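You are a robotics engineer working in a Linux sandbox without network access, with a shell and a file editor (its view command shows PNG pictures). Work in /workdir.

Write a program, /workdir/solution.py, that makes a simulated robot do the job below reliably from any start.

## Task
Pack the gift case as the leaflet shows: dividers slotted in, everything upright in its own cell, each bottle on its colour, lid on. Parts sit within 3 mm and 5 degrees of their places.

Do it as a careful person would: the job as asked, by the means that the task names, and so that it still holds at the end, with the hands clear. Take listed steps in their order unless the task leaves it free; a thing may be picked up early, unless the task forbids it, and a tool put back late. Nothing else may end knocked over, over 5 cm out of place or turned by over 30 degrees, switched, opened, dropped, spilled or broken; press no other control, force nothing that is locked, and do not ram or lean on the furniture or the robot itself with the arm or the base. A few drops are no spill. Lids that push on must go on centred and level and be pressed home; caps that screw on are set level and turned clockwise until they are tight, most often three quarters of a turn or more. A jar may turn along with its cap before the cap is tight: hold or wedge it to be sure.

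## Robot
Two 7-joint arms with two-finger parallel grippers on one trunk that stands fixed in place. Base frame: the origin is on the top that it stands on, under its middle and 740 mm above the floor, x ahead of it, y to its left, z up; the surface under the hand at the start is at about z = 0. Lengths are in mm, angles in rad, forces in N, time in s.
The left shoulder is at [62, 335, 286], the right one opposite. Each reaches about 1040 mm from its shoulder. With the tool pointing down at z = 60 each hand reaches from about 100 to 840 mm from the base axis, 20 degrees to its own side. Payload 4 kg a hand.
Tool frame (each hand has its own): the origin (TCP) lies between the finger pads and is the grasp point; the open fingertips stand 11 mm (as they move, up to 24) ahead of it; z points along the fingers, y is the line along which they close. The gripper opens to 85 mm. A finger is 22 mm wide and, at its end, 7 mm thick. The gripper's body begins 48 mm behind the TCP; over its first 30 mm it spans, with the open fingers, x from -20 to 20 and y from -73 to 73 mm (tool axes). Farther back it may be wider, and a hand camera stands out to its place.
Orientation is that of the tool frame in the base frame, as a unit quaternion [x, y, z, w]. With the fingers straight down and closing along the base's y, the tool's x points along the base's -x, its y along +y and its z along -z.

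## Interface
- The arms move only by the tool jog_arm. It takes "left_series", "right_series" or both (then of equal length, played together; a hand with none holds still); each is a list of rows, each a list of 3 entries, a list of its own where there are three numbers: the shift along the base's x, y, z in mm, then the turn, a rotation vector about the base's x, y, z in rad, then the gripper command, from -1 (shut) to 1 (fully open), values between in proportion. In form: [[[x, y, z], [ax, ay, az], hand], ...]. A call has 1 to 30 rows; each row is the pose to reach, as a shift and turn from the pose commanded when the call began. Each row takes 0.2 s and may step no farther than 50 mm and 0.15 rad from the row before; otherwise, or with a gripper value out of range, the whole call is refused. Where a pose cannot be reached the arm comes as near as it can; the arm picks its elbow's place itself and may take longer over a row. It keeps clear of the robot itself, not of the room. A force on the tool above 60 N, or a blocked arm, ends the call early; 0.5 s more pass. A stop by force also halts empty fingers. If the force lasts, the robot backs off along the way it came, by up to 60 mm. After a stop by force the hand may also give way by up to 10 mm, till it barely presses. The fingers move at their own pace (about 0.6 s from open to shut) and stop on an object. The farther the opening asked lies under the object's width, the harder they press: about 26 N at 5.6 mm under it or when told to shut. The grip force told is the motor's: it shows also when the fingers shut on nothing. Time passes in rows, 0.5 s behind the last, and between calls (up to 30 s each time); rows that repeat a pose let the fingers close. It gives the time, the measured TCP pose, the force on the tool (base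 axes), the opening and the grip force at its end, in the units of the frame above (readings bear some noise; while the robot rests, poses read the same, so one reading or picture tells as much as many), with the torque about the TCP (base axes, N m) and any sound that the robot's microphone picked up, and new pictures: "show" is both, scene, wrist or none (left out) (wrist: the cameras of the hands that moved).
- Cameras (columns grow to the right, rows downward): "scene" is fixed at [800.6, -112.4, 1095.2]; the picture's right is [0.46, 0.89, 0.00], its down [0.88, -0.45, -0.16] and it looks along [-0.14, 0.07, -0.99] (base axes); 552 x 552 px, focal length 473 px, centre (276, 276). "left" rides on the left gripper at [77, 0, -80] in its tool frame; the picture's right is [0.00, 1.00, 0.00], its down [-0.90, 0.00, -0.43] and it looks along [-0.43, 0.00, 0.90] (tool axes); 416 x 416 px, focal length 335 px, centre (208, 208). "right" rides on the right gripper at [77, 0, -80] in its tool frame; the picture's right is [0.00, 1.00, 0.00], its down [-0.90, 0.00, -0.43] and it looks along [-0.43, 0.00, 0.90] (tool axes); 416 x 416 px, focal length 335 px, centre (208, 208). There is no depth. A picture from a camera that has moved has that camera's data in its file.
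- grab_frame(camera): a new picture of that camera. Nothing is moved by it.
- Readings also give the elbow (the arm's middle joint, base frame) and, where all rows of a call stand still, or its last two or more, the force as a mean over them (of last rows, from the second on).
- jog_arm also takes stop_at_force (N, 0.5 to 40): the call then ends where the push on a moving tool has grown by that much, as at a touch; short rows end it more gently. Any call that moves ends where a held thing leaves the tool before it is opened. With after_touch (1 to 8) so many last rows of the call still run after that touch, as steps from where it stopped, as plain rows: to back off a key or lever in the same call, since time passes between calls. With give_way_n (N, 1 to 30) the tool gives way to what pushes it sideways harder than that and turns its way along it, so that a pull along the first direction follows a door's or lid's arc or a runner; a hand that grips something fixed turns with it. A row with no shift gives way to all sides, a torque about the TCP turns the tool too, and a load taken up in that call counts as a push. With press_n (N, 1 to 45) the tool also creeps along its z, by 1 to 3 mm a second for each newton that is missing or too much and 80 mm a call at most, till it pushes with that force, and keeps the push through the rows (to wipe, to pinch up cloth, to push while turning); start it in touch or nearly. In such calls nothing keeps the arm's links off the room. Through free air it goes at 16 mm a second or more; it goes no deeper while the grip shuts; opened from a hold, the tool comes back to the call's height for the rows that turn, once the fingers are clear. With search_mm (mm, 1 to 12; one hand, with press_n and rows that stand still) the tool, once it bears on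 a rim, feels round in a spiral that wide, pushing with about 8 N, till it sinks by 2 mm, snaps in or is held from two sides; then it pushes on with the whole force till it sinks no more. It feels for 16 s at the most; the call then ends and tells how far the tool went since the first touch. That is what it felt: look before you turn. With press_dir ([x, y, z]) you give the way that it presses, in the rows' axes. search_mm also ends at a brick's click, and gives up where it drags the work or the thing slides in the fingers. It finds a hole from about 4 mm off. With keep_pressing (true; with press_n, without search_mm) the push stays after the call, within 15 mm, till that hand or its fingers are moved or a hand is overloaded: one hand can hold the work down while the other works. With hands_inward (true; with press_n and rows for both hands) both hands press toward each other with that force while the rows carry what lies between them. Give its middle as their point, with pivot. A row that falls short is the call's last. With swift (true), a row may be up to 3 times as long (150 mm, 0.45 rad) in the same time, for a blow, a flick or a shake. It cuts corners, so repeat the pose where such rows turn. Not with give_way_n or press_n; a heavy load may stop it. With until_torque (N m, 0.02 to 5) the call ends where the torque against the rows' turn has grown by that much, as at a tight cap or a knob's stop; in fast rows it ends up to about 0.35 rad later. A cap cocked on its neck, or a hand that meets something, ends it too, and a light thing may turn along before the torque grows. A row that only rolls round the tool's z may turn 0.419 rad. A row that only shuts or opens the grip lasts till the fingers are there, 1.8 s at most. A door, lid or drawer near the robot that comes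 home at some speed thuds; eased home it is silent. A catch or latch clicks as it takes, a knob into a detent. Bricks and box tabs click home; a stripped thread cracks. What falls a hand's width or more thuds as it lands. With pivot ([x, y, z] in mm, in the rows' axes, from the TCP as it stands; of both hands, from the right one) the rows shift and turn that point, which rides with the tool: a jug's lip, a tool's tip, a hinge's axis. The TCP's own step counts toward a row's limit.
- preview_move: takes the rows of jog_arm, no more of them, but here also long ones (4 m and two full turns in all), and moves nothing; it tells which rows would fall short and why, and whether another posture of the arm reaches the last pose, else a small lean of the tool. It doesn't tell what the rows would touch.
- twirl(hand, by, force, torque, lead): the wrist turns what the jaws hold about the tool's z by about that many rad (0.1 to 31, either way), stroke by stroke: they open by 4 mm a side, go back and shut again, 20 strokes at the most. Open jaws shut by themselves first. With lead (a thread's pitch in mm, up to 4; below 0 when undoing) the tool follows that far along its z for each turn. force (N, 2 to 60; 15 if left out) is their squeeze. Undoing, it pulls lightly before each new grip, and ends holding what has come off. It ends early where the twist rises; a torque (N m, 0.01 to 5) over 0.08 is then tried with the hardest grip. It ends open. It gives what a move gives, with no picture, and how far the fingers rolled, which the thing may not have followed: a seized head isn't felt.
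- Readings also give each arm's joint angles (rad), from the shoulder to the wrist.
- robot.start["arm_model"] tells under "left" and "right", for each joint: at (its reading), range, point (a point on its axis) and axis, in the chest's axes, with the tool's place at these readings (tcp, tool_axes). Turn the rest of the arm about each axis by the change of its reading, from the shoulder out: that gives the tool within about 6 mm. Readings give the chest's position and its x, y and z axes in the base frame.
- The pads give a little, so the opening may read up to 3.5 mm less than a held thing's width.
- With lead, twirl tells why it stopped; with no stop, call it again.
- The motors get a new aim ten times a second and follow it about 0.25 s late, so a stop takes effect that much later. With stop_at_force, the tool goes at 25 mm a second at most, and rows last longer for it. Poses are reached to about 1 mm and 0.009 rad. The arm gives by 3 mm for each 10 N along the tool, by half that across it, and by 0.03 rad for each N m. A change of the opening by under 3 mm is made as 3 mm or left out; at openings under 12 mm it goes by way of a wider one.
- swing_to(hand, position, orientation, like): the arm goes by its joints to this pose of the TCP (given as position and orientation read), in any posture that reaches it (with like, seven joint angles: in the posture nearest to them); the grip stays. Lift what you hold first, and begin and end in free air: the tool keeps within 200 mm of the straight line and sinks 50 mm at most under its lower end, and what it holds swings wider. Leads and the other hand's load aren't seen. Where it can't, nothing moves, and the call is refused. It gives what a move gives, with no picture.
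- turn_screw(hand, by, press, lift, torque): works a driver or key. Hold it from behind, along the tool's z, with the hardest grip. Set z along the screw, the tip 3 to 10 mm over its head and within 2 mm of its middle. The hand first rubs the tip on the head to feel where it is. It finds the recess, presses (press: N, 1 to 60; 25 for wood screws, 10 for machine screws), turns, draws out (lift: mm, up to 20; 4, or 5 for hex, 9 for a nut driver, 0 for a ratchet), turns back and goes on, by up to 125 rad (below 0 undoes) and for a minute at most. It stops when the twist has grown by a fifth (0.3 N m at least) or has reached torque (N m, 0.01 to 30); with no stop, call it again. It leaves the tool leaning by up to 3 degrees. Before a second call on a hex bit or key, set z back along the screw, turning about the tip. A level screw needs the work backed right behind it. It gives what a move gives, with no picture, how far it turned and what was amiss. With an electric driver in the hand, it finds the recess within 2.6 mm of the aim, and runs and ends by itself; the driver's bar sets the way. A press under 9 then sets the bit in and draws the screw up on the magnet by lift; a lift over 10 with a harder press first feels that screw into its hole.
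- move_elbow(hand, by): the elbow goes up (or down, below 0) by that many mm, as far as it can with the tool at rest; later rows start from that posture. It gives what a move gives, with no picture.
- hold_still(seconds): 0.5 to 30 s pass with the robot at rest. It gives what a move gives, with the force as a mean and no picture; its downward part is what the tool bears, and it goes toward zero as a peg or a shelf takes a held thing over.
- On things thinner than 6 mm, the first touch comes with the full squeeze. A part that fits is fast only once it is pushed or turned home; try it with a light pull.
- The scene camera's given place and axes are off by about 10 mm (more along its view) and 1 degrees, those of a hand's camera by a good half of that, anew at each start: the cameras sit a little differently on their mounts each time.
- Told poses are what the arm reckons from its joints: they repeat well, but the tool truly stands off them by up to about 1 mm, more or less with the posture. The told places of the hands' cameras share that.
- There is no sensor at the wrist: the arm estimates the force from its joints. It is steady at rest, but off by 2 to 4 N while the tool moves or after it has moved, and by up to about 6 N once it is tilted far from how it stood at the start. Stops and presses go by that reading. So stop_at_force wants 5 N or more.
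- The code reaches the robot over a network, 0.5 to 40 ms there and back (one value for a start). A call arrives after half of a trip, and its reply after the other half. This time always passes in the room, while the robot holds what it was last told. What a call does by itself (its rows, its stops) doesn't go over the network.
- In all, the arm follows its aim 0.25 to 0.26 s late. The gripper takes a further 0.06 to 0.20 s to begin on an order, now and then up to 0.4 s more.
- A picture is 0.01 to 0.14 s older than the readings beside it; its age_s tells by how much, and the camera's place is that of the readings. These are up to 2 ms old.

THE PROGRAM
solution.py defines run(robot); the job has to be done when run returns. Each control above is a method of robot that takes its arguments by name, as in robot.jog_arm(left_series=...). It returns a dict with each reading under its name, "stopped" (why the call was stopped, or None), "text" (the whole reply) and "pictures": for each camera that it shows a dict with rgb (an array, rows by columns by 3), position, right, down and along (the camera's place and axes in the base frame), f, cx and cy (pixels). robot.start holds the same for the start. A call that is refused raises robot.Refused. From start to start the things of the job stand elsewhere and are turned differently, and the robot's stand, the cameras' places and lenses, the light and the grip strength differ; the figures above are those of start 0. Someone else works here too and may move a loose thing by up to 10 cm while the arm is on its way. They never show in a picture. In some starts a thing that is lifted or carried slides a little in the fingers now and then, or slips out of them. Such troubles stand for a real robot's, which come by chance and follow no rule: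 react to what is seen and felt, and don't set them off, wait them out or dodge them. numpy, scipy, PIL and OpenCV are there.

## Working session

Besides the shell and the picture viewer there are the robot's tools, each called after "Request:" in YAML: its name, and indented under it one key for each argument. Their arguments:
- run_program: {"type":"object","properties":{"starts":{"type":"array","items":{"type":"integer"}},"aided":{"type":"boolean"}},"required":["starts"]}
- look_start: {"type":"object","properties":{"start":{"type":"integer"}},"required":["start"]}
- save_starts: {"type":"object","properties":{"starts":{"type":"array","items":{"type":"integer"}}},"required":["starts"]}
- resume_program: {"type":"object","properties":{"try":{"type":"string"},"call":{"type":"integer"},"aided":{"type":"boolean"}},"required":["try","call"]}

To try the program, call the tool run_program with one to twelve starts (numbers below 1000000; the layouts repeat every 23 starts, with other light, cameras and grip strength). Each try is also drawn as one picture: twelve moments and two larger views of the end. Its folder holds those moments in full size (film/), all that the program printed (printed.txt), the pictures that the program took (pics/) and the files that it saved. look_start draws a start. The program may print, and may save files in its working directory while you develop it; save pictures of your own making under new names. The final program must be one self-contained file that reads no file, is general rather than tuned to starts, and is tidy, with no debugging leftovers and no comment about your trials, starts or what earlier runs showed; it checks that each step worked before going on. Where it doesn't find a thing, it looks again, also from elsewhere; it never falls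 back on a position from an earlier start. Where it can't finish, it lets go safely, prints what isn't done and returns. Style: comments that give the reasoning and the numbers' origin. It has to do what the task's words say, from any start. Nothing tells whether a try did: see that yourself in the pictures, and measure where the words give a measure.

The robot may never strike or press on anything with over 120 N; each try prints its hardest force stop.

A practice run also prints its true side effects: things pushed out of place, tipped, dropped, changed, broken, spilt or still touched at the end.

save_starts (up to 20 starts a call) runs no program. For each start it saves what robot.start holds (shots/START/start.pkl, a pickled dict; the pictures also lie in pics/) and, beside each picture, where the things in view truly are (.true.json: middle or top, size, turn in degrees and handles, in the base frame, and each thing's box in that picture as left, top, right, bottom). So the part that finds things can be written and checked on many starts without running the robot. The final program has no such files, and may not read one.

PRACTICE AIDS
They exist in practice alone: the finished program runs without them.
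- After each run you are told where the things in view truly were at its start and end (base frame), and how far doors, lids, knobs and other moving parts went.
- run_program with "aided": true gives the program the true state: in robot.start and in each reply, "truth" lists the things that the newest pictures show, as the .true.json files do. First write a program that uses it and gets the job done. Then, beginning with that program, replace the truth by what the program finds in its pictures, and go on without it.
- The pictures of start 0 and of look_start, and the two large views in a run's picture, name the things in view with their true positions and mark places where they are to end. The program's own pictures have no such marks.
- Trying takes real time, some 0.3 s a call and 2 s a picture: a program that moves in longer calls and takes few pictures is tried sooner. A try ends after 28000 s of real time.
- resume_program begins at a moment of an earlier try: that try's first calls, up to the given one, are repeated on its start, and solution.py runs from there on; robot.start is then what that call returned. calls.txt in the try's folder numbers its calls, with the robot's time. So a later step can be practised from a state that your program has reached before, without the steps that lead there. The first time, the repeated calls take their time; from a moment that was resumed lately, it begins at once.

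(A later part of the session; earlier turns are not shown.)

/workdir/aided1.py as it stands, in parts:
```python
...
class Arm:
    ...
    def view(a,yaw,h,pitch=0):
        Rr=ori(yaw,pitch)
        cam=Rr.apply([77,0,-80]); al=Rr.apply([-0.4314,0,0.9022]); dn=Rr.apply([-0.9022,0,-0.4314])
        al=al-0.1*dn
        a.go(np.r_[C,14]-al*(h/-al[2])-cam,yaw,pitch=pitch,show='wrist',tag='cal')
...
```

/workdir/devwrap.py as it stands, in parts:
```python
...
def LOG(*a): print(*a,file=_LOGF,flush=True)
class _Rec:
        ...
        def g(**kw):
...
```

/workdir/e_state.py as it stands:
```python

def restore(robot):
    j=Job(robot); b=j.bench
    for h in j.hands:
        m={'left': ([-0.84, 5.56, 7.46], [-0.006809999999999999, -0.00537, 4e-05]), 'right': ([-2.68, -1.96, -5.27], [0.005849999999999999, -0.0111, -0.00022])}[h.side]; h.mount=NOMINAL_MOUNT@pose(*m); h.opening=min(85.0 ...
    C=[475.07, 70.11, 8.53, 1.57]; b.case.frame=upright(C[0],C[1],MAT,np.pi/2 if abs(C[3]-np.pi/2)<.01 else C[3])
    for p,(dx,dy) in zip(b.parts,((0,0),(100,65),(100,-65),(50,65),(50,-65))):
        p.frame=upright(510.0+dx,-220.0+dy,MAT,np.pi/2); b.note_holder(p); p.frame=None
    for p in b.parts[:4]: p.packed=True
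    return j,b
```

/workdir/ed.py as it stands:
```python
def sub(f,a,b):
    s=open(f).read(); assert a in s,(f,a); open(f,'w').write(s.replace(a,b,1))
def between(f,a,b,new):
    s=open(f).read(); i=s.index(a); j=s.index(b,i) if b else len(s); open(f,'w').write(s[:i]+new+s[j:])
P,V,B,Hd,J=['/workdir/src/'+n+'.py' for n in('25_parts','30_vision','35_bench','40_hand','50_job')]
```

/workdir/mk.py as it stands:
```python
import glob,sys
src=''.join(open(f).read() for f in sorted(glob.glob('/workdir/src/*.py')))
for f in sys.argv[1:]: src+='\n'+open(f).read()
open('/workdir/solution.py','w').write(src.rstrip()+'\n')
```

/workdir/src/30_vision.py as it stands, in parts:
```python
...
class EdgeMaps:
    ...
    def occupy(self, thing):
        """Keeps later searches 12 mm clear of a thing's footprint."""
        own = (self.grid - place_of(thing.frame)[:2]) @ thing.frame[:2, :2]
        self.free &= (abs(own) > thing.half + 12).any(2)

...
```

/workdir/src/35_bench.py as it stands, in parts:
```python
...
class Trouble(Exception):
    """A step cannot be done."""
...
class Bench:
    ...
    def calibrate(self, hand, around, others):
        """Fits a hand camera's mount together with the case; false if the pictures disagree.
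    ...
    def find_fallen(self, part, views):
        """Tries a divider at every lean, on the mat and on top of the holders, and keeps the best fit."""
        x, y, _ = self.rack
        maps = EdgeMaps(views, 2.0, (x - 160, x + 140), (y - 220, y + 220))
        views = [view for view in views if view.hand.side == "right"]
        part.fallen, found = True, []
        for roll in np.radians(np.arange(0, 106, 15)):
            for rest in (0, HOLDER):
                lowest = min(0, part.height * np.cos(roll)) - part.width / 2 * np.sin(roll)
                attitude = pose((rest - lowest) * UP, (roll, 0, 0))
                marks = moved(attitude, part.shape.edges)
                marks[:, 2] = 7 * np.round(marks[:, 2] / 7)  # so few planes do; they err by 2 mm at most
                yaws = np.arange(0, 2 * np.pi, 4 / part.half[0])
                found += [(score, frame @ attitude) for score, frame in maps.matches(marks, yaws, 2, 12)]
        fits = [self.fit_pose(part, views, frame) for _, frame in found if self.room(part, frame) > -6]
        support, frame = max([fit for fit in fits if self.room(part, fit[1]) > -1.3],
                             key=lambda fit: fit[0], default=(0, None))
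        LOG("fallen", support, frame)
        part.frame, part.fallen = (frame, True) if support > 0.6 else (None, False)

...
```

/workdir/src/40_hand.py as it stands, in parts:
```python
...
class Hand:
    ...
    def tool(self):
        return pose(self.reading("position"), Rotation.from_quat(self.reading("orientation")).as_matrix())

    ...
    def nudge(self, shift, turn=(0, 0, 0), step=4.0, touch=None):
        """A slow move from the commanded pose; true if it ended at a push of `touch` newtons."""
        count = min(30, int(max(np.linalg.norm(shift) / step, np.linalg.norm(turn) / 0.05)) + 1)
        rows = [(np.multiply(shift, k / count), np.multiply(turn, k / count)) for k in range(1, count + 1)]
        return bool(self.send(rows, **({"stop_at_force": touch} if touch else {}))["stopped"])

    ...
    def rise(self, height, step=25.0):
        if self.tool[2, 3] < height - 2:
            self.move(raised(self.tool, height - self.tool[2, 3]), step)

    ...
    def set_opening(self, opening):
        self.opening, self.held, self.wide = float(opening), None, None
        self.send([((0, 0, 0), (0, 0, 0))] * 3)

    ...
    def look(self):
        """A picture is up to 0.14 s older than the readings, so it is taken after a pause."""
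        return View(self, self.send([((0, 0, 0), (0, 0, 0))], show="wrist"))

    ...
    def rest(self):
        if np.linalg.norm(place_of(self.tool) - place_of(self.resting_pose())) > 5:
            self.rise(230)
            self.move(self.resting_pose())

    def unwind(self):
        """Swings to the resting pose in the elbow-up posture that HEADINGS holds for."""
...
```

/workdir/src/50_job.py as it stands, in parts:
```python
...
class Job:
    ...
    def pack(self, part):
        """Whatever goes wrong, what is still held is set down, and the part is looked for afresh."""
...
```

```bash
cd /workdir && cat runs/022_start103/printed.txt; cut -c1-200 runs/022_start103/log.txt | grep -v "^  #.* l " | head -120
```

```text
  #1 jog r 518.3 6 [559.5, -285.1, 166.5] F [0.0, -1.1, -1.4] w 2.7  
  #2 jog r 519.0 1 [562.4, -285.1, 166.0] F [1.0, -0.7, -0.2] w 2.7  
  #3 jog r 520.3 3 [562.3, -285.0, 166.1] F [0.7, -0.7, -0.2] w 13.9  
  #5 jog r 521.8 5 [562.6, -285.0, 231.0] F [-0.6, 0.4, -0.3] w 13.9  
  #6 jog r 523.9 8 [449.2, -431.0, 339.4] F [1.0, 0.7, -0.8] w 13.9  
  #28 jog r 551.4 5 [443.6, -556.0, 320.2] F [1.8, 0.6, -0.7] w 13.9  
  #29 jog r 552.9 1 [443.6, -557.2, 318.8] F [2.0, -0.3, -0.9] w 13.9 {'show': 'wrist'} 
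  #30 jog r 554.5 5 [442.2, -415.9, 319.7] F [1.8, -0.6, -1.4] w 13.9  
  #31 jog r 555.2 1 [442.3, -416.3, 319.7] F [1.8, -0.6, -1.4] w 13.9 {'show': 'wrist'} 
  #32 jog r 556.8 5 [442.6, -277.1, 320.1] F [1.5, 0.4, -1.7] w 13.9  
  #33 jog r 557.5 1 [442.6, -277.0, 319.3] F [1.8, 0.7, -1.6] w 13.9 {'show': 'wrist'} 
  #34 jog r 559.0 5 [442.6, -136.9, 319.2] F [1.4, -0.5, -0.4] w 13.9  
  #35 jog r 559.7 1 [442.7, -136.9, 319.6] F [1.3, -0.5, -0.5] w 13.9 {'show': 'wrist'} 
  #36 jog r 561.2 5 [442.9, 3.4, 319.1] F [3.2, 0.4, -0.7] w 13.9  
  #37 jog r 561.9 1 [442.6, 3.3, 319.3] F [3.2, 0.2, -0.9] w 13.9 {'show': 'wrist'} 
  #38 jog r 563.6 5 [582.9, 2.5, 318.8] F [1.5, -0.3, 0.2] w 13.9  
  #39 jog r 564.3 1 [582.7, 2.4, 318.9] F [1.5, -0.4, 0.0] w 13.9 {'show': 'wrist'} 
  #40 jog r 566.0 5 [582.5, -136.9, 319.4] F [2.1, 0.4, 0.0] w 13.9  
  #41 jog r 566.6 1 [582.5, -136.5, 319.7] F [2.4, 0.3, 0.0] w 13.9 {'show': 'wrist'} 
  #42 jog r 568.2 5 [582.9, -277.1, 319.5] F [1.2, 0.2, -0.8] w 13.9  
  #43 jog r 568.9 1 [582.8, -277.5, 319.3] F [1.4, 0.0, -0.4] w 13.9 {'show': 'wrist'} 
  #44 jog r 570.5 5 [582.4, -416.6, 319.2] F [1.8, 0.6, 0.4] w 13.9  
  #45 jog r 571.2 1 [582.4, -416.7, 319.1] F [1.8, 0.6, 0.3] w 13.9 {'show': 'wrist'} 
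  #46 jog r 572.8 5 [582.8, -557.0, 319.0] F [1.6, 1.1, -0.1] w 13.9  
  #47 jog r 573.5 1 [582.9, -556.6, 319.1] F [1.7, 1.1, 0.0] w 13.9 {'show': 'wrist'} 
  #48 jog r 575.4 7 [450.1, -429.5, 340.1] F [0.9, -0.2, 0.1] w 13.9  
refit case 1 [475.04  69.84   8.  ] [-0.27  0.03  0.31  0.    0.    0.  ] 0.94 [0 0] 7235
refit short divider 4 2 [475.26 138.24  14.  ] [-0.25 -0.91 -0.21 -0.    0.   -0.01] 0.24 [0 0] 948
refit lid 1 [ 399.93 -220.14    8.  ] [-0.14  0.07  0.29  0.    0.    0.  ] 0.93 [240 148] 2125
tops [0.68 0.66 0.66 0.65 0.63 0.63 0.6  0.6  0.56 0.54]
costs [0.21 0.29 0.21 0.14 0.28 0.14 0.21 0.17 0.13 0.27] margin 0.43
refit measure 1 [554.15 391.65   8.  ] [ 0.15 -0.35 -0.07 -0.   -0.    0.  ] 0.91 [0 0] 904
refit recipe tube 1 [427.22 469.98   8.  ] [-0.78 -0.02 -0.56 -0.    0.    0.  ] 0.99 [0 0] 715
refit green bottle 1 [541.23 479.61   8.  ] [-0.77 -0.39 -0.9  -0.   -0.   -0.  ] 0.94 [0 0] 743
refit yellow bottle 1 [378.07 368.89   8.  ] [ 0.07  0.89 -1.03  0.    0.    0.  ] 0.93 [0 0] 713
refit orange bottle 1 [638.05 166.64   8.  ] [ 0.05 -1.36 -0.69 -0.   -0.    0.  ] 0.93 [0 0] 1155
refit red bottle 1 [495.04 319.72   8.  ] [ 1.04 -0.28 -0.46 -0.    0.   -0.  ] 0.98 [0 0] 1017
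refit blue bottle 1 [373.05 134.89   8.  ] [ 1.05 -1.11 -0.91  0.    0.    0.  ] 0.92 [0 0] 1125
refit purple bottle 1 [607.87  17.64   8.  ] [-0.13 -0.36 -0.5  -0.   -0.   -0.  ] 0.93 [0 0] 1395
refit brown bottle 1 [349.08 275.86   8.  ] [ 1.08 -0.14 -0.58  0.    0.    0.  ] 0.95 [0 0] 789
refit cream bottle 1 [628.21 389.62   8.  ] [ 0.21 -0.38 -0.67 -0.   -0.    0.  ] 0.9 [0 0] 835
refit short divider 4 2 [623.17 632.53   8.  ] [-3.09 -2.63  0.12 -0.   -0.   -0.01] 0.47 [0 0] 239
refit short divider 4 2 [ 565.26 -284.95    8.  ] [-0.91  0.79  0.76  0.    0.   -0.  ] 0.55 [117 113] 909
refit short divider 4 2 [522.16 634.36   8.  ] [-0.01 -4.36  0.09 -0.    0.    0.03] 0.47 [0 0] 394
refit short divider 4 2 [357.55 633.87   8.  ] [ 3.55  3.87 -0.03 -0.   -0.    0.03] 0.4 [0 0] 220
refit short divider 4 2 [495.31 634.31   8.  ] [ 1.31  4.31  0.17 -0.   -0.    0.  ] 0.51 [0 0] 396
refit short divider 4 2 [482.   634.32   8.  ] [ 4.    4.32  0.13 -0.    0.   -0.  ] 0.51 [0 0] 363
refit short divider 4 2 [537.59 632.83   8.  ] [ 0.64 -2.79  0.07 -0.    0.    0.03] 0.47 [0 0] 371
refit short divider 4 2 [476.8  -42.95   2.57] [ 0.73  3.06 -5.43  0.03  0.02  0.01] 0.7 [0 0] 350
refit short divider 4 2 [ 563.21 -284.92   22.  ] [ 2.72 -2.98 14.    0.01 -0.   -0.07] 0.87 [117 104] 693
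refit short divider 4 1 [ 563.21 -284.95   22.07] [ 0.93  1.22  0.07  0.01 -0.    0.02] 0.88 [117 104] 693
refit short divider 4 2 [ 560.28 -274.12   22.19] [ 2.15 -1.69  0.19 -0.04 -0.    0.02] 0.61 [117  82] 667
refit short divider 4 2 [479.14 -56.74   5.34] [-3.08 -5.9  -1.58 -0.04  0.    0.01] 0.54 [0 0] 711
refit short divider 4 1 [686.13 -46.62   6.7 ] [ 0.62 -0.31 -1.67 -0.01 -0.01  0.01] 0.79 [0 0] 423
refit short divider 4 2 [ 553.18 -285.67   22.91] [ 0.36 -4.87  1.85 -0.09  0.01  0.  ] 0.65 [117 104] 693
refit short divider 4 2 [ 580.77 -286.39   25.19] [ 2.35  3.44  1.98  0.07 -0.01  0.02] 0.56 [181 104] 734
refit short divider 4 2 [475.79 -16.91   7.51] [-0.19 -1.41 -0.62 -0.04  0.02  0.02] 0.68 [0 0] 228
refit short divider 4 2 [469.63 -18.08   7.76] [ 5.43 -2.71  0.43 -0.04  0.01 -0.06] 0.74 [0 0] 313
refit short divider 4 2 [477.19  -8.71  17.22] [ 1.07  1.84 -7.45  0.18  0.02  0.01] 0.62 [0 0] 546
refit short divider 4 2 [650.77 -44.45   7.25] [  1.59 -13.61 -10.04  -0.06   0.02  -0.02] 0.41 [0 0] 666
refit short divider 4 1 [475.38  -3.8    9.27] [-0.63  0.28  0.02  0.03  0.02  0.  ] 0.83 [0 0] 35
refit short divider 4 2 [476.79 -39.27  16.81] [-0.75  3.54  7.41  0.    0.03 -0.01] 0.77 [0 0] 173
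refit short divider 4 2 [476.9   -4.87  21.44] [ 0.88 -0.33 -1.96  0.02 -0.01  0.04] 0.63 [0 0] 496
refit short divider 4 2 [474.4  -38.02  23.58] [-0.35 -2.45  3.19  0.02  0.03 -0.01] 0.82 [0 0] 102
refit short divider 4 2 [478.29  -1.73   6.89] [ 0.29 -1.95 -1.44 -0.01  0.01  0.01] 0.57 [0 0] 254
refit short divider 4 1 [475.61 -51.77   5.06] [ 2.4  -3.77 -1.95  0.03 -0.    0.03] 0.73 [0 0] 321
refit short divider 4 2 [477.64 -53.23  24.26] [-1.65  1.43 -0.57  0.09  0.01  0.01] 0.49 [0 0] 434
refit short divider 4 2 [476.61  -2.26  23.45] [ 0.62  0.01  0.29 -0.17  0.02  0.01] 0.57 [0 0] 491
refit short divider 4 2 [ 586.17 -318.28   15.56] [-0.29  6.38 -0.19  0.14  0.   -0.01] 0.45 [146 148] 914
refit short divider 4 2 [ 502.62 -359.34    6.23] [-0.61 -3.28 -0.19 -0.01  0.01  0.  ] 0.35 [177 172] 780
refit short divider 4 2 [471.58 -52.75   9.57] [ -1.55 -14.25  -0.43   0.02   0.    -0.02] 0.69 [0 0] 244
refit short divider 4 2 [478.2  -44.22  21.94] [-0.23 -0.88 -2.53  0.09  0.01 -0.  ] 0.35 [0 0] 227
refit short divider 4 2 [ 649.29 -313.38    6.63] [-0.64 -2.87 -1.28 -0.03  0.02 -0.03] 0.42 [177 181] 1062
refit short divider 4 2 [ 593.34 -313.71    7.46] [ 0.3  -2.04  1.34  0.02  0.01  0.03] 0.44 [172 174] 1011
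refit short divider 4 2 [476.77  -3.9   12.31] [ -3.23 -11.19  -2.1    0.06  -0.     0.  ] 0.68 [0 0] 435
refit short divider 4 2 [479.16 -41.61  15.38] [ 0.84 -8.12  0.38 -0.16 -0.03  0.04] 0.43 [0 0] 308
refit short divider 4 2 [478.9   -4.35  18.67] [-1.1  -5.52 -0.23 -0.09 -0.   -0.01] 0.67 [0 0] 498
refit short divider 4 2 [ 501.28 -305.4    21.24] [-0.72 -2.77  0.12  0.01 -0.    0.01] 0.35 [172 177] 758
refit short divider 4 2 [471.39  -2.56  31.35] [ 3.4  -6.24  2.17  0.24  0.01 -0.03] 0.71 [0 0] 370
refit short divider 4 2 [479.33  -2.82  31.97] [-0.67 -5.56  2.34 -0.02 -0.   -0.01] 0.61 [0 0] 566
fallen 0.8759018759018758 [[  -0.      1.     -0.01  563.21]
 [  -1.     -0.      0.   -284.95]
 [   0.      0.01    1.     22.07]
 [   0.      0.      0.      1.  ]]
=== pack short divider 4
grip -14.968722848375307 36 3 [ 0.    0.   63.98] 0.5973495944285605
  #49 jog r 607.7 9 [562.6, -285.1, 174.6] F [0.7, 0.0, 1.0] w 13.9  
  #50 jog r 611.4 16 [562.4, -284.7, 111.5] F [0.2, -0.1, 0.9] w 13.9 {'stop_at_force': 6} 
     settle [-0.12 -0.22 -0.46] [-4.53  2.31  2.3 ]
  #51 jog r 614.5 13 [562.6, -285.7, 86.5] F [1.1, 0.4, 0.1] w 13.9 {'stop_at_force': 6} 
  #52 jog r 616.0 3 [562.6, -285.7, 86.5] F [1.2, 0.4, 0.1] w 2.7  
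  #53 jog r 618.1 8 [561.8, -285.4, 203.6] F [1.2, -0.4, -0.9] w 2.7  
  #54 jog r 622.3 18 [476.7, 137.1, 188.6] F [1.0, 1.0, -0.3] w 2.7  
  #57 jog r 630.9 1 [476.9, 137.2, 189.1] F [0.9, 1.0, -0.3] w 2.7 {'show': 'wrist'} 
sight 1 sup [0.96 0.79 0.99 0.86] [549  99 484 136] dcase [ 0.69 -0.07 -0.04] -0.3 dpart [-0.33 -0.04 -0.13] [1. 2. 1.]
   foot [ -0.38   0.09 110.56] tilt 3 held [ 0.8   0.08 64.54]
     settle [-0.38  0.09  0.44] [-0.5   2.54  1.33]
  #59 jog r 635.1 13 [476.4, 137.0, 139.8] F [0.8, -0.2, -0.1] w 2.7 {'stop_at_force': 6} 
     settle [0.25 0.19 0.74] [-0.5   0.54  1.33]
  #60 jog r 635.8 1 [476.2, 137.4, 140.2] F [0.8, -0.2, -0.1] w 2.7 {'show': 'wrist'} 
sight 1 sup [0.95 0.8  0.99 0.9 ] [478  99 434 126] dcase [-0.19  0.17  0.08] 0.7 dpart [-0.09  0.36  0.47] [ 1. -1.  0.]
   foot [ 0.05  0.05 61.66] tilt 2 held [ 0.77 -0.01 64.44]
  #62 jog r 642.2 24 [475.7, 137.9, 116.2] F [1.6, 0.1, 1.5] w 2.7 {'stop_at_force': 6} 
  #63 jog r 643.0 1 [475.9, 138.0, 116.7] F [1.5, 0.0, 1.5] w 2.7 {'show': 'wrist'} 
sight 1 sup [0.95 0.8  0.98 0.87] [337  94 424 114] dcase [0.08 0.08 0.03] 0.6 dpart [0.45 0.1  0.36] [-0.  3.  1.]
   foot [ 0.42 -0.47 38.09] tilt 4 held [ 0.8  -0.11 64.61]
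  #65 jog r 646.8 11 [476.4, 137.4, 95.2] F [1.7, 0.2, 1.4] w 2.7 {'stop_at_force': 10} 
   down [-0.07  0.23 16.59]
  #66 jog r 648.1 3 [476.4, 137.5, 95.2] F [1.7, 0.2, 1.5] w 12.9  
  #67 jog r 649.8 6 [476.3, 137.8, 175.6] F [1.6, -0.7, -0.8] w 12.9  
  #68 jog r 650.5 1 [475.9, 137.8, 175.2] F [1.7, -0.7, -0.8] w 12.9 {'show': 'wrist'} 
sight 1 sup [0.96 1.   0.99 0.95] [532 111 521  99] dcase [-0.4  -0.08  0.2 ] -0.5 dpart [ 0.06 -0.2   0.06] [-0. -3. -1.]
   seated [-0.59  0.13 -0.14] tilt 3
```

```bash
cd /workdir && python - <<'E'
from ed import *
sub(B,"""        views = [view for view in views if view.hand.side == "right"]
        part.fallen""","""        maps.occupy(self.case)
        views = [view for view in views if view.hand.side == "right"]
        part.fallen""")
E
cat > e7.py <<'E'

def run(robot):
    j,b=restore(robot)
    p=b.parts[4]; h=j.right
    h.opening=0
    try: h.rise(h.tool[2,3]+80); h.nudge((3,0,0),(0,0.2,0))
    except Trouble as t: print(t)
    h.set_opening(14)
    robot.grab_frame(camera='scene')
    po=Job.pass_on
    def pass_on(part,g,t,grip):
        try: po(part,g,t,grip)
        finally: robot.grab_frame(camera='scene'); g.look(); t.look()
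    j.pass_on=pass_on
    j.pack(p)
E
python mk.py e_state.py e7.py devwrap.py
```

```text
(no output)
```

Request:
resume_program:
  try: "017_start103"
  call: 248

```text
start 103: the program ran to its end; ended at 715 s after 95 calls; force stops 0; side effects: none; picture: runs/023_start103/film.png
truly, at the start (base frame, mm): long divider middle [510.0, -220.0, 36.0], turned 90.0 degrees; short divider middle [610.0, -285.0, 36.0], turned 90.0 degrees; short divider middle [610.0, -155.0, 36.0], turned 90.0 degrees; short divider middle [560.0, -285.0, 36.0], turned 90.0 degrees; short divider middle [560.0, -155.0, 36.0], turned 90.0 degrees; cherry gift bottle middle [495.0, 320.0, 55.0], turned 100.0 degrees; ginger gift bottle middle [638.0, 167.0, 55.0], turned 120.0 degrees; lemon gift bottle middle [378.0, 369.0, 55.0], turned -158.0 degrees; mint gift bottle middle [541.0, 480.0, 55.0], turned -56.0 degrees; vanilla gift bottle middle [628.0, 390.0, 55.0], turned 37.0 degrees; cinnamon gift bottle middle [349.0, 276.0, 55.0], turned 107.0 degrees; elderberry gift bottle middle [608.0, 18.0, 55.0], turned 145.0 degrees; lavender gift bottle middle [373.0, 135.0, 55.0], turned 22.0 degrees; recipe tube middle [427.0, 470.0, 53.0], turned 154.0 degrees; bar measure middle [554.0, 392.0, 51.0], turned -176.0 degrees; gift case lid middle [400.0, -220.0, 56.0], turned 90.0 degrees
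truly, at the end (base frame, mm): long divider middle [475.0, 70.0, 42.0], turned 90.0 degrees; short divider middle [475.0, 47.0, 42.0], turned -180.0 degrees; short divider middle [475.0, 2.0, 42.0], turned -180.0 degrees; short divider middle [475.0, 137.0, 42.0], turned -180.0 degrees; short divider middle [475.0, 92.0, 42.0], turned 180.0 degrees; cherry gift bottle middle [495.0, 320.0, 55.0], turned 100.0 degrees; ginger gift bottle middle [638.0, 167.0, 55.0], turned 120.0 degrees; lemon gift bottle middle [378.0, 369.0, 55.0], turned -158.0 degrees; mint gift bottle middle [541.0, 480.0, 55.0], turned -56.0 degrees; vanilla gift bottle middle [628.0, 390.0, 55.0], turned 37.0 degrees; cinnamon gift bottle middle [349.0, 276.0, 55.0], turned 107.0 degrees; elderberry gift bottle middle [608.0, 18.0, 55.0], turned 145.0 degrees; lavender gift bottle middle [373.0, 135.0, 55.0], turned 22.0 degrees; recipe tube middle [427.0, 470.0, 53.0], turned 154.0 degrees; gift case lid middle [400.0, -220.0, 56.0], turned 90.0 degrees; gift case middle [475.0, 70.0, 33.0], turned 90.0 degrees
```

```bash
cd /workdir && cat runs/023_start103/printed.txt; sed -n '/^fallen/,$p' runs/023_start103/log.txt | cut -c1-200; ls runs/023_start103/pics | tail -20
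```

```text
fallen 0.9773218142548596 [[   0.01   -0.01    1.    529.12]
 [   1.     -0.01   -0.01 -283.96]
 [   0.01    1.      0.01   23.5 ]
 [   0.      0.      0.      1.  ]]
=== pack short divider 4
grip -4.384465450073007 44 56.0 [13.5  13.6  26.22] 8.00043855079949
  #49 jog r 607.0 9 [551.9, -270.5, 174.9] F [1.3, -0.5, 0.2] w 66.3  
  #50 jog r 613.3 29 [552.1, -271.6, 62.6] F [1.3, -0.7, 0.4] w 66.3 {'stop_at_force': 6} 
     settle [-0.24  0.51 -0.35] [ 2.14 -0.55 -5.43]
  #51 jog r 614.4 3 [552.1, -271.2, 63.1] F [1.1, 0.4, -0.1] w 66.3  
     settle [-0.24  0.11 -0.85] [ 1.55 -0.6   3.03]
  #52 jog r 617.5 13 [555.4, -271.3, 37.5] F [0.8, 0.1, 0.4] w 66.3 {'stop_at_force': 6} 
  #53 jog r 618.9 3 [555.3, -271.3, 37.7] F [0.7, 0.2, 0.6] w 55.8  
  #54 jog r 621.0 8 [555.7, -270.9, 154.5] F [0.4, 0.1, 0.6] w 55.8  
  #55 jog r 625.9 22 [542.9, -235.5, 172.3] F [1.9, -0.4, -0.7] w 55.8  
  #56 jog r 630.8 22 [529.7, -198.7, 190.1] F [2.7, 0.7, -0.2] w 55.8  
  #57 jog l 635.8 22 [502.9, 60.9, 278.5] F [2.3, -0.1, 0.2] w 24.5  
  #58 jog l 639.1 14 [528.9, -119.3, 249.5] F [2.6, 0.1, -2.0] w 24.5  
  #59 jog l 641.5 9 [529.3, -144.1, 223.7] F [0.2, -1.0, -0.8] w 24.5 {'stop_at_force': 6} 
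  #60 jog l 643.0 3 [529.1, -144.3, 223.8] F [-0.1, -1.2, 0.2] w 3.1  
  #61 jog r 644.3 3 [529.7, -198.5, 190.0] F [2.4, 0.5, -0.2] w 66.3  
  #62 jog r 646.2 7 [530.5, -241.4, 232.9] F [3.0, 0.7, -0.8] w 66.3  
  #64 jog r 646.9 1 [530.4, -241.1, 232.6] F [3.0, 0.7, -0.8] w 66.3 {'show': 'wrist'} 
  #65 jog l 647.6 1 [529.2, -144.2, 223.7] F [0.8, -0.9, -1.1] w 2.7 {'show': 'wrist'} 
  #66 jog l 652.1 20 [530.1, -145.4, 224.5] F [1.5, -1.0, 0.8] w 2.7  
  #67 jog r 653.3 1 [530.2, -230.2, 239.7] F [3.1, 1.0, -0.8] w 24.5  
  #68 jog r 655.6 9 [529.9, -205.2, 214.9] F [3.2, 0.3, -0.9] w 24.5 {'stop_at_force': 6} 
  #69 jog r 657.0 3 [529.9, -205.7, 214.8] F [4.0, 1.4, -1.2] w 2.7  
  #70 jog l 658.3 3 [529.9, -145.5, 224.6] F [0.6, -1.1, 0.9] w 24.1  
  #71 jog l 660.2 7 [530.1, -102.3, 267.3] F [1.7, -0.2, -1.3] w 24.1  
  #73 jog l 660.9 1 [529.8, -102.8, 267.1] F [1.7, -0.2, -1.3] w 24.1 {'show': 'wrist'} 
  #74 jog r 661.6 1 [529.7, -205.9, 214.6] F [3.4, 1.0, -1.3] w 2.7 {'show': 'wrist'} 
  #75 jog l 666.5 22 [491.2, 154.7, 302.6] F [-0.3, 0.0, 0.6] w 24.1  
  #76 jog l 671.4 22 [450.6, 429.4, 339.7] F [1.9, -1.0, 1.0] w 24.1  
  #77 jog l 672.1 1 [450.2, 430.4, 339.8] F [2.3, -0.2, -0.4] w 24.1  
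  #78 jog r 677.0 22 [514.4, -109.4, 208.2] F [2.6, -0.8, -1.0] w 2.7  
  #79 jog r 682.0 22 [486.0, 71.1, 194.1] F [1.3, -0.9, -0.2] w 2.7  
  #80 jog r 686.1 18 [475.0, 137.8, 189.4] F [1.6, 1.1, 1.2] w 2.7  
  #81 jog l 691.1 22 [534.1, 295.7, 274.2] F [1.8, 0.5, 0.0] w 85.3  
  #82 jog l 694.0 12 [566.1, 243.8, 249.4] F [2.2, 1.4, -1.4] w 85.3  
  #83 jog r 694.7 1 [475.1, 137.7, 189.3] F [1.6, 1.0, 1.1] w 2.7 {'show': 'wrist'} 
  #84 jog l 695.4 1 [566.0, 243.8, 249.5] F [2.2, 1.3, -1.3] w 85.3 {'show': 'wrist'} 
sight 1 sup [0.95 0.77 0.99 0.91] [567  97 488 138] dcase [ 0.33 -0.16  0.06] 0.7 dpart [ 0.52 -0.   -0.14] [1. 5. 1.]
   foot [ -0.11  -0.27 111.12] tilt 7 held [-0.25  0.05 64.18]
     settle [-0.11 -0.27 -0.12] [ 2.94 -6.27 -2.08]
  #85 jog r 698.9 13 [474.8, 137.4, 139.8] F [-0.2, 0.7, 1.0] w 2.7 {'stop_at_force': 6} 
     settle [0.19 0.03 0.38] [ 2.94 -6.27 -2.08]
  #86 jog r 699.6 1 [474.8, 137.4, 140.0] F [-0.2, 0.7, 1.0] w 2.7 {'show': 'wrist'} 
  #87 jog l 700.3 1 [566.0, 243.8, 249.5] F [2.2, 1.3, -1.4] w 85.3 {'show': 'wrist'} 
sight 1 sup [0.94 0.84 0.99 0.89] [478  97 437 127] dcase [ 0.13 -0.02  0.13] -0.7 dpart [-0.17 -0.02 -0.19] [ 1. -3.  0.]
   foot [ 0.4   0.01 61.31] tilt 4 held [-0.22  0.05 64.59]
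  #88 jog r 706.0 24 [474.8, 137.1, 116.3] F [0.4, 0.0, 0.3] w 2.7 {'stop_at_force': 6} 
  #89 jog r 706.7 1 [474.8, 137.1, 116.5] F [0.4, -0.1, 0.3] w 2.7 {'show': 'wrist'} 
  #90 jog l 707.4 1 [566.0, 243.8, 249.5] F [2.3, 1.3, -1.4] w 85.3 {'show': 'wrist'} 
sight 1 sup [0.94 0.79 0.98 0.88] [337  92 429 115] dcase [0.03 0.12 0.14] -0.0 dpart [-0.04  0.    0.11] [ 0. -2.  0.]
   foot [ 0.38  0.48 37.68] tilt 4 held [-0.26  0.01 64.92]
  #91 jog r 710.5 11 [474.8, 137.1, 95.9] F [0.7, -0.1, 0.6] w 2.7 {'stop_at_force': 10} 
   down [ 0.38  0.48 16.98]
  #92 jog r 712.0 3 [474.8, 137.1, 95.9] F [0.7, -0.2, 0.7] w 24.1  
  #93 jog r 713.5 5 [474.7, 137.2, 175.3] F [1.2, 0.1, 0.2] w 24.1  
  #94 jog r 714.2 1 [474.9, 137.3, 174.9] F [1.2, 0.3, 0.4] w 24.1 {'show': 'wrist'} 
  #95 jog l 714.9 1 [566.0, 243.8, 249.5] F [2.3, 1.3, -1.4] w 85.3 {'show': 'wrist'} 
sight 1 sup [0.96 1.   0.98 0.93] [535 110 520 101] dcase [ 0.05 -0.1  -0.03] -0.1 dpart [-0.53 -0.51 -0.26] [-3. -2. -0.]
   seated [ 0.49  0.54 -0.23] tilt 3
363_left.json
363_left.png
364_right.json
364_right.png
373_right.json
373_right.png
374_left.json
374_left.png
377_right.json
377_right.png
378_left.json
378_left.png
380_right.json
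380_right.png
381_left.json
381_left.png
385_right.json
385_right.png
386_left.json
386_left.png
```

View /workdir/runs/023_start103/film.png

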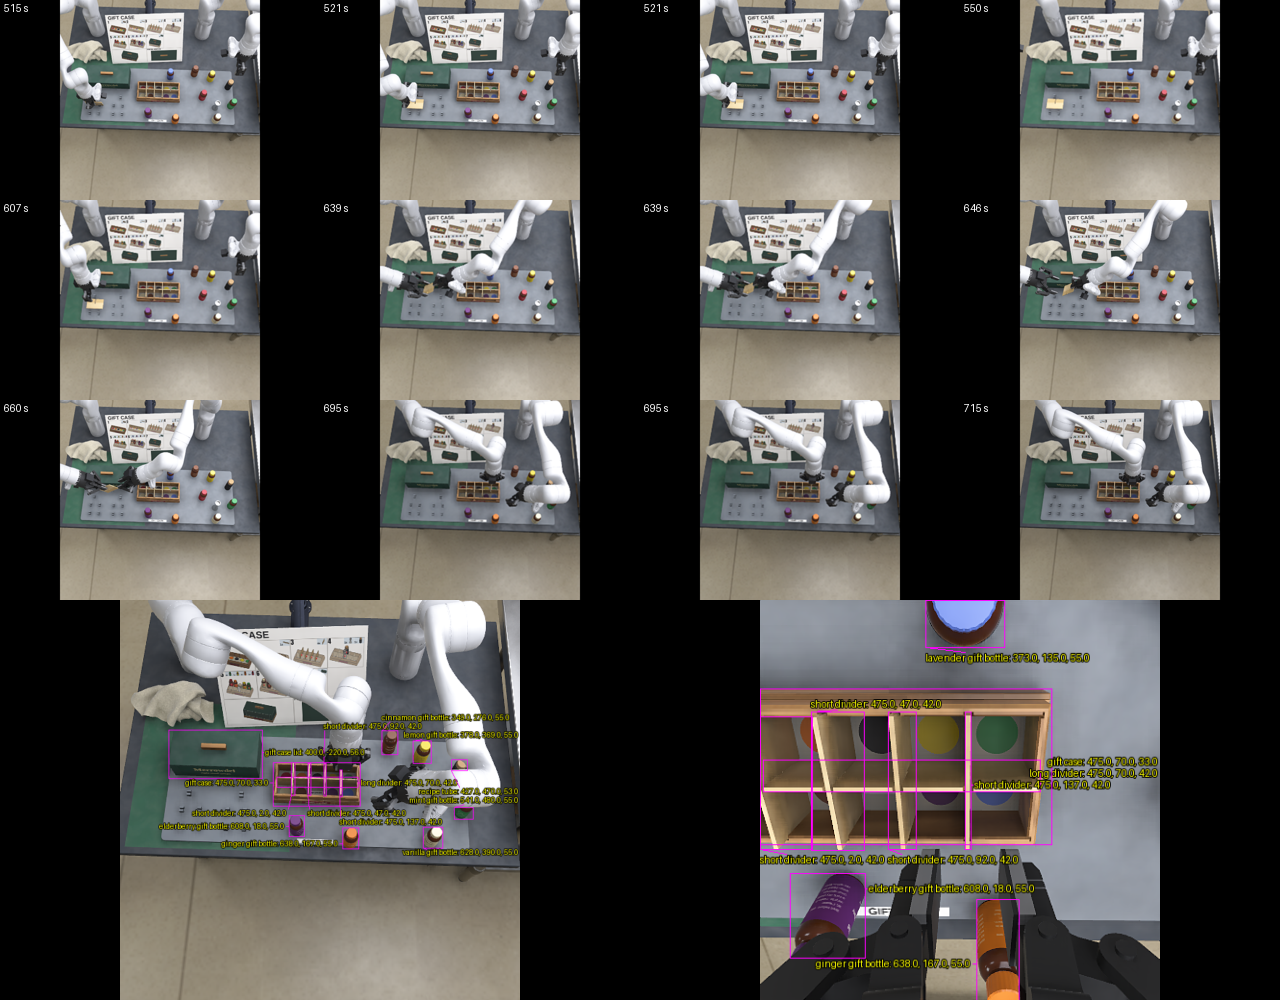

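```bash
cd /workdir && cat > e8.py <<'E'

def run(robot):
    j=Job(robot); b=j.bench; rng=np.random.default_rng()
    for hand in j.hands: hand.unwind(); hand.set_opening(85)
    j.calibrate()
    take=j.take; dropped=set()
    def take2(hand,part,grip):
        take(hand,part,grip)
        if isinstance(part,Divider) and part.name not in dropped:
            dropped.add(part.name); s=rng.choice((-1,1))
            a=(s*rng.uniform(1,3),rng.uniform(-1,1),-rng.uniform(20,55)); t=(0,-s*rng.uniform(.03,.2),0)
            LOG('DROP',part.name,a,t)
            hand.nudge(a,t,step=10); hand.set_opening(14)
            r=robot.grab_frame(camera='scene')
            raise Trouble('dropped for the test')
    j.take=take2
    try:
        for p in b.parts[:5]: j.pack(p)
        if b.lid.frame is not None and b.lid.frame[2,3]<5: j.pack(b.lid)
    except Trouble as t: print('FAILED',t)
    for h in j.hands: h.rest()
    print([p.name for p in b.parts if p.packed])
E
python mk.py e8.py devwrap.py; cp -r src /tmp/src_023
```

```text
(no output)
```

Request:
run_program:
  starts: [1,2,3,4]
  aided: true

```text
start 1: the program ran to its end; ended at 2149 s after 1159 calls; force stops 0; side effects: none; picture: runs/024_start1/film.png
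truly, at the start (base frame, mm): long divider middle [560.0, -270.0, 36.0], turned 90.0 degrees; short divider middle [660.0, -335.0, 36.0], turned 90.0 degrees; short divider middle [660.0, -205.0, 36.0], turned 90.0 degrees; short divider middle [610.0, -335.0, 36.0], turned 90.0 degrees; short divider middle [610.0, -205.0, 36.0], turned 90.0 degrees; cherry gift bottle middle [578.0, 276.0, 55.0], turned -100.0 degrees; ginger gift bottle middle [658.0, 118.0, 55.0], turned 145.0 degrees; lemon gift bottle middle [393.0, 270.0, 55.0], turned 61.0 degrees; mint gift bottle middle [696.0, 399.0, 55.0], turned 148.0 degrees; vanilla gift bottle middle [486.0, 341.0, 55.0], turned -103.0 degrees; cinnamon gift bottle middle [417.0, -23.0, 55.0], turned 14.0 degrees; elderberry gift bottle middle [697.0, 276.0, 55.0], turned 19.0 degrees; lavender gift bottle middle [396.0, 137.0, 55.0], turned -64.0 degrees; recipe tube middle [598.0, 408.0, 53.0], turned 174.0 degrees; bar measure middle [586.0, 338.0, 51.0], turned 152.0 degrees; gift case lid middle [450.0, -270.0, 56.0], turned 90.0 degrees
truly, at the end (base frame, mm): long divider middle [525.0, 19.0, 42.0], turned 90.0 degrees; short divider middle [616.0, -255.0, 46.0], turned 91.0 degrees; short divider middle [660.0, -206.0, 36.0], turned 90.0 degrees; short divider middle [613.0, -261.0, 45.0], turned 91.0 degrees; short divider middle [609.0, -205.0, 36.0], turned 90.0 degrees; cherry gift bottle middle [578.0, 276.0, 55.0], turned -100.0 degrees; ginger gift bottle middle [658.0, 118.0, 55.0], turned 145.0 degrees; lemon gift bottle middle [393.0, 270.0, 55.0], turned 61.0 degrees; mint gift bottle middle [696.0, 399.0, 55.0], turned 148.0 degrees; vanilla gift bottle middle [486.0, 341.0, 55.0],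 turned -103.0 degrees; cinnamon gift bottle middle [417.0, -23.0, 55.0], turned 14.0 degrees; elderberry gift bottle middle [697.0, 276.0, 55.0], turned 19.0 degrees; lavender gift bottle middle [396.0, 137.0, 55.0], turned -64.0 degrees; recipe tube middle [598.0, 408.0, 53.0], turned 174.0 degrees; bar measure middle [586.0, 338.0, 51.0], turned 152.0 degrees; gift case lid middle [550.0, -482.0, 48.0], turned 180.0 degrees
truly, parts that move: stapler arm turns from 0 (shut) to 9 (open) degrees: -0 at the start, -0 to -0 on the way, -0 at the end
Starting over with the long divider: dropped for the test.
Starting over with the long divider: it slipped out of the fingers.
Starting over with the long divider: the long divider is not where it was last seen.
Starting over with the short divider 1: dropped for the test.
Starting over with the short divider 1: the short divider 1 does not go in.
Starting over with the short divider 1: the short divider 1 does not go in.
Starting over with the short divider 1: the short divider 1 does not go in.
Starting over with the short divider 1: the short divider 1 does not go in.
Starting over with the short divider 1: the short divider 1 does not go in.
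FAILED the short divider 1 could not be packed
['long divider']

start 2: the program ran to its end; ended at 1344 s after 623 calls; force stops 0; side effects: none; picture: runs/024_start2/film.png
truly, at the start (base frame, mm): long divider middle [560.0, -270.0, 36.0], turned 90.0 degrees; short divider middle [660.0, -335.0, 36.0], turned 90.0 degrees; short divider middle [660.0, -205.0, 36.0], turned 90.0 degrees; short divider middle [610.0, -335.0, 36.0], turned 90.0 degrees; short divider middle [610.0, -205.0, 36.0], turned 90.0 degrees; cherry gift bottle middle [478.0, 344.0, 55.0], turned 42.0 degrees; ginger gift bottle middle [695.0, 128.0, 55.0], turned -148.0 degrees; lemon gift bottle middle [390.0, 291.0, 55.0], turned 140.0 degrees; mint gift bottle middle [550.0, 403.0, 55.0], turned -111.0 degrees; vanilla gift bottle middle [556.0, 299.0, 55.0], turned -41.0 degrees; cinnamon gift bottle middle [384.0, 72.0, 55.0], turned 124.0 degrees; elderberry gift bottle middle [635.0, 270.0, 55.0], turned 56.0 degrees; lavender gift bottle middle [644.0, -4.0, 55.0], turned -55.0 degrees; recipe tube middle [437.0, 420.0, 53.0], turned -10.0 degrees; bar measure middle [699.0, 353.0, 51.0], turned 121.0 degrees; gift case lid middle [436.0, -288.0, 56.0], turned -98.0 degrees
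truly, at the end (base frame, mm): long divider middle [525.0, 20.0, 42.0], turned -90.0 degrees; short divider middle [525.0, 87.0, 42.0], turned -180.0 degrees; short divider middle [526.0, -48.0, 42.0], turned 0.0 degrees; short divider middle [526.0, -3.0, 42.0], turned -180.0 degrees; short divider middle [526.0, 42.0, 42.0], turned 0.0 degrees; cherry gift bottle middle [478.0, 344.0, 55.0], turned 42.0 degrees; ginger gift bottle middle [695.0, 128.0, 55.0], turned -148.0 degrees; lemon gift bottle middle [390.0, 291.0, 55.0], turned 140.0 degrees; mint gift bottle middle [550.0, 403.0, 55.0], turned -111.0 degrees; vanilla gift bottle middle [556.0, 299.0, 55.0], turned -41.0 degrees; cinnamon gift bottle middle [384.0, 72.0, 55.0], turned 124.0 degrees; elderberry gift bottle middle [635.0, 270.0, 55.0], turned 56.0 degrees; lavender gift bottle middle [644.0, -4.0, 55.0], turned -55.0 degrees; recipe tube middle [437.0, 420.0, 53.0], turned -10.0 degrees; bar measure middle [699.0, 353.0, 51.0], turned 121.0 degrees; gift case lid middle [551.0, -482.0, 48.0], turned -180.0 degrees
Starting over with the long divider: dropped for the test.
Starting over with the short divider 1: dropped for the test.
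Starting over with the short divider 2: dropped for the test.
Starting over with the short divider 3: dropped for the test.
['long divider', 'short divider 1', 'short divider 2', 'short divider 3', 'short divider 4']

start 3: the program ran to its end; ended at 844 s after 429 calls; force stops 0; side effects: none; picture: runs/024_start3/film.png
truly, at the start (base frame, mm): long divider middle [560.0, -270.0, 36.0], turned 90.0 degrees; short divider middle [660.0, -335.0, 36.0], turned 90.0 degrees; short divider middle [660.0, -205.0, 36.0], turned 90.0 degrees; short divider middle [610.0, -335.0, 36.0], turned 90.0 degrees; short divider middle [610.0, -205.0, 36.0], turned 90.0 degrees; cherry gift bottle middle [698.0, 293.0, 55.0], turned 174.0 degrees; ginger gift bottle middle [386.0, 97.0, 55.0], turned 57.0 degrees; lemon gift bottle middle [384.0, 299.0, 55.0], turned -67.0 degrees; mint gift bottle middle [461.0, 444.0, 55.0], turned -58.0 degrees; vanilla gift bottle middle [553.0, 374.0, 55.0], turned 85.0 degrees; cinnamon gift bottle middle [517.0, 183.0, 55.0], turned -126.0 degrees; elderberry gift bottle middle [610.0, 266.0, 55.0], turned 67.0 degrees; lavender gift bottle middle [412.0, -7.0, 55.0], turned 132.0 degrees; recipe tube middle [615.0, 409.0, 53.0], turned 20.0 degrees; bar measure middle [481.0, 338.0, 51.0], turned 147.0 degrees; gift case lid middle [450.0, -270.0, 56.0], turned 90.0 degrees
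truly, at the end (base frame, mm): long divider middle [522.0, -269.0, 10.0], turned 90.0 degrees; short divider middle [660.0, -335.0, 36.0], turned 90.0 degrees; short divider middle [660.0, -205.0, 36.0], turned 90.0 degrees; short divider middle [610.0, -335.0, 36.0], turned 90.0 degrees; short divider middle [610.0, -205.0, 36.0], turned 90.0 degrees; cherry gift bottle middle [698.0, 293.0, 55.0], turned 174.0 degrees; ginger gift bottle middle [386.0, 97.0, 55.0], turned 57.0 degrees; lemon gift bottle middle [384.0, 299.0, 55.0], turned -67.0 degrees; mint gift bottle middle [461.0, 444.0, 55.0], turned -58.0 degrees; vanilla gift bottle middle [553.0, 374.0, 55.0], turned 85.0 degrees; cinnamon gift bottle middle [517.0, 183.0, 55.0], turned -126.0 degrees; elderberry gift bottle middle [610.0, 266.0, 55.0], turned 67.0 degrees; lavender gift bottle middle [412.0, -7.0, 55.0], turned 132.0 degrees; recipe tube middle [615.0, 409.0, 53.0], turned 20.0 degrees; bar measure middle [481.0, 338.0, 51.0], turned 147.0 degrees; gift case lid middle [551.0, -482.0, 48.0], turned 0.0 degrees
Starting over with the long divider: dropped for the test.
Starting over with the long divider: the long divider is not where it was last seen.
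Starting over with the long divider: the long divider is not where it was last seen.
Starting over with the long divider: there is no way at the long divider.
FAILED the long divider could not be packed
[]

start 4: the program crashed; ended at 280 s after 163 calls; force stops 0; side effects: none; picture: runs/024_start4/film.png
truly, at the start (base frame, mm): long divider middle [560.0, -270.0, 36.0], turned 90.0 degrees; short divider middle [660.0, -335.0, 36.0], turned 90.0 degrees; short divider middle [660.0, -205.0, 36.0], turned 90.0 degrees; short divider middle [610.0, -335.0, 36.0], turned 90.0 degrees; short divider middle [610.0, -205.0, 36.0], turned 90.0 degrees; cherry gift bottle middle [545.0, 270.0, 55.0], turned 100.0 degrees; ginger gift bottle middle [628.0, 103.0, 55.0], turned 42.0 degrees; lemon gift bottle middle [403.0, 351.0, 55.0], turned 160.0 degrees; mint gift bottle middle [696.0, 429.0, 55.0], turned 19.0 degrees; vanilla gift bottle middle [493.0, 330.0, 55.0], turned 75.0 degrees; cinnamon gift bottle middle [656.0, 235.0, 55.0], turned -125.0 degrees; elderberry gift bottle middle [569.0, 327.0, 55.0], turned -175.0 degrees; lavender gift bottle middle [386.0, 52.0, 55.0], turned -147.0 degrees; recipe tube middle [611.0, 435.0, 53.0], turned -112.0 degrees; bar measure middle [636.0, 308.0, 51.0], turned -33.0 degrees; gift case lid middle [450.0, -270.0, 56.0], turned 90.0 degrees
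truly, at the end (base frame, mm): long divider middle [560.0, -270.0, 36.0], turned 90.0 degrees; short divider middle [660.0, -335.0, 36.0], turned 90.0 degrees; short divider middle [660.0, -205.0, 36.0], turned 90.0 degrees; short divider middle [610.0, -335.0, 36.0], turned 90.0 degrees; short divider middle [610.0, -205.0, 36.0], turned 90.0 degrees; cherry gift bottle middle [545.0, 270.0, 55.0], turned 100.0 degrees; ginger gift bottle middle [628.0, 103.0, 55.0], turned 42.0 degrees; lemon gift bottle middle [403.0, 351.0, 55.0], turned 160.0 degrees; mint gift bottle middle [696.0, 429.0, 55.0], turned 19.0 degrees; vanilla gift bottle middle [493.0, 330.0, 55.0], turned 75.0 degrees; cinnamon gift bottle middle [656.0, 235.0, 55.0], turned -125.0 degrees; elderberry gift bottle middle [569.0, 327.0, 55.0], turned -175.0 degrees; lavender gift bottle middle [386.0, 52.0, 55.0], turned -147.0 degrees; recipe tube middle [611.0, 435.0, 53.0], turned -112.0 degrees; bar measure middle [636.0, 308.0, 51.0], turned -33.0 degrees; gift case lid middle [450.0, -270.0, 56.0], turned 90.0 degrees
Traceback (most recent call last):
  File "solution.py", line 1530, in run
    try: _run(_Rec(robot))
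         ~~~~^^^^^^^^^^^^^
  File "solution.py", line 1489, in run
    j.calibrate()
    ~~~~~~~~~~~^^
  File "solution.py", line 1117, in calibrate
    raise Missing(self.bench.case)
<run_path>.Missing: the case is not where it was last seen
```

```bash
cd /workdir; grep -v "^  #" runs/024_start4/log.txt | cut -c1-220 | head -60; ls runs/024_start4/pics | head -70 | tr '\n' ' '
```

```text
spot 0.5283856987953186 [526.  22.   8.] 1.56
spot 0.43557557463645935 [526.  16.   8.] 1.59
spot 0.4563671052455902 [528.  24.   8.] 1.59
spot 0.4491621255874634 [520.  22.   8.] 1.59
spot 0.4414364695549011 [520.  16.   8.] 1.59
calibrate left [524.1   19.79   9.54   1.57] [ 4.58 -3.22 -0.57] [-0.17 -6.19 10.25] 0.87 0.6946826758147513 [523.49  19.51   3.49  -3.15  -1.55]
spot 0.5261918902397156 [526.  22.   8.] 1.56
spot 0.4398539066314697 [528.  16.   8.] 1.59
spot 0.4501642882823944 [528.  24.   8.] 1.59
spot 0.4468054473400116 [520.  22.   8.] 1.59
spot 0.4419224262237549 [520.  14.   8.] 1.59
calibrate left [524.    19.81   8.84   1.57] [ 2.76 -3.56 -0.23] [-1.84 -0.83 11.79] 0.86 0.5028248587570622 [524.    19.     3.49  -4.04  -1.99]
spot 0.5294016599655151 [526.  22.   8.] 1.56
spot 0.4417516887187958 [528.  16.   8.] 1.59
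spot 0.44890081882476807 [528.  24.   8.] 1.59
spot 0.4502655863761902 [520.  22.   8.] 1.59
spot 0.44025471806526184 [522.  14.   8.] 1.59
calibrate left [524.11  19.53   9.34   1.57] [ 3.4  -3.27 -0.8 ] [-0.77 -2.52 10.05] 0.85 0.730225988700565 [524.5   19.     3.    -4.03  -1.99]
Traceback (most recent call last):
  File "solution.py", line 1530, in run
    try: _run(_Rec(robot))
         ~~~~^^^^^^^^^^^^^
  File "solution.py", line 1489, in run
    j.calibrate()
    ~~~~~~~~~~~^^
  File "solution.py", line 1117, in calibrate
    raise Missing(self.bench.case)
<run_path>.Missing: the case is not where it was last seen

000_left.json 000_left.png 000_right.json 000_right.png 000_scene.json 000_scene.png 007_left.json 007_left.png 010_left.json 010_left.png 012_left.json 012_left.png 014_left.json 014_left.png 017_left.json 017_left.png 019_left.json 019_left.png 022_left.json 022_left.png 024_left.json 024_left.png 027_left.json 027_left.png 029_left.json 029_left.png 033_right.json 033_right.png 035_right.json 035_right.png 038_right.json 038_right.png 040_right.json 040_right.png 042_right.json 042_right.png 045_right.json 045_right.png 047_right.json 047_right.png 050_right.json 050_right.png 052_right.json 052_right.png 054_right.json 054_right.png 059_left.json 059_left.png 061_left.json 061_left.png 064_left.json 064_left.png 067_left.json 067_left.png 074_left.json 074_left.png 076_left.json 076_left.png 078_left.json 078_left.png 081_left.json 081_left.png 083_left.json 083_left.png 085_left.json 085_left.png 088_left.json 088_left.png 090_left.json 090_left.png 
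```

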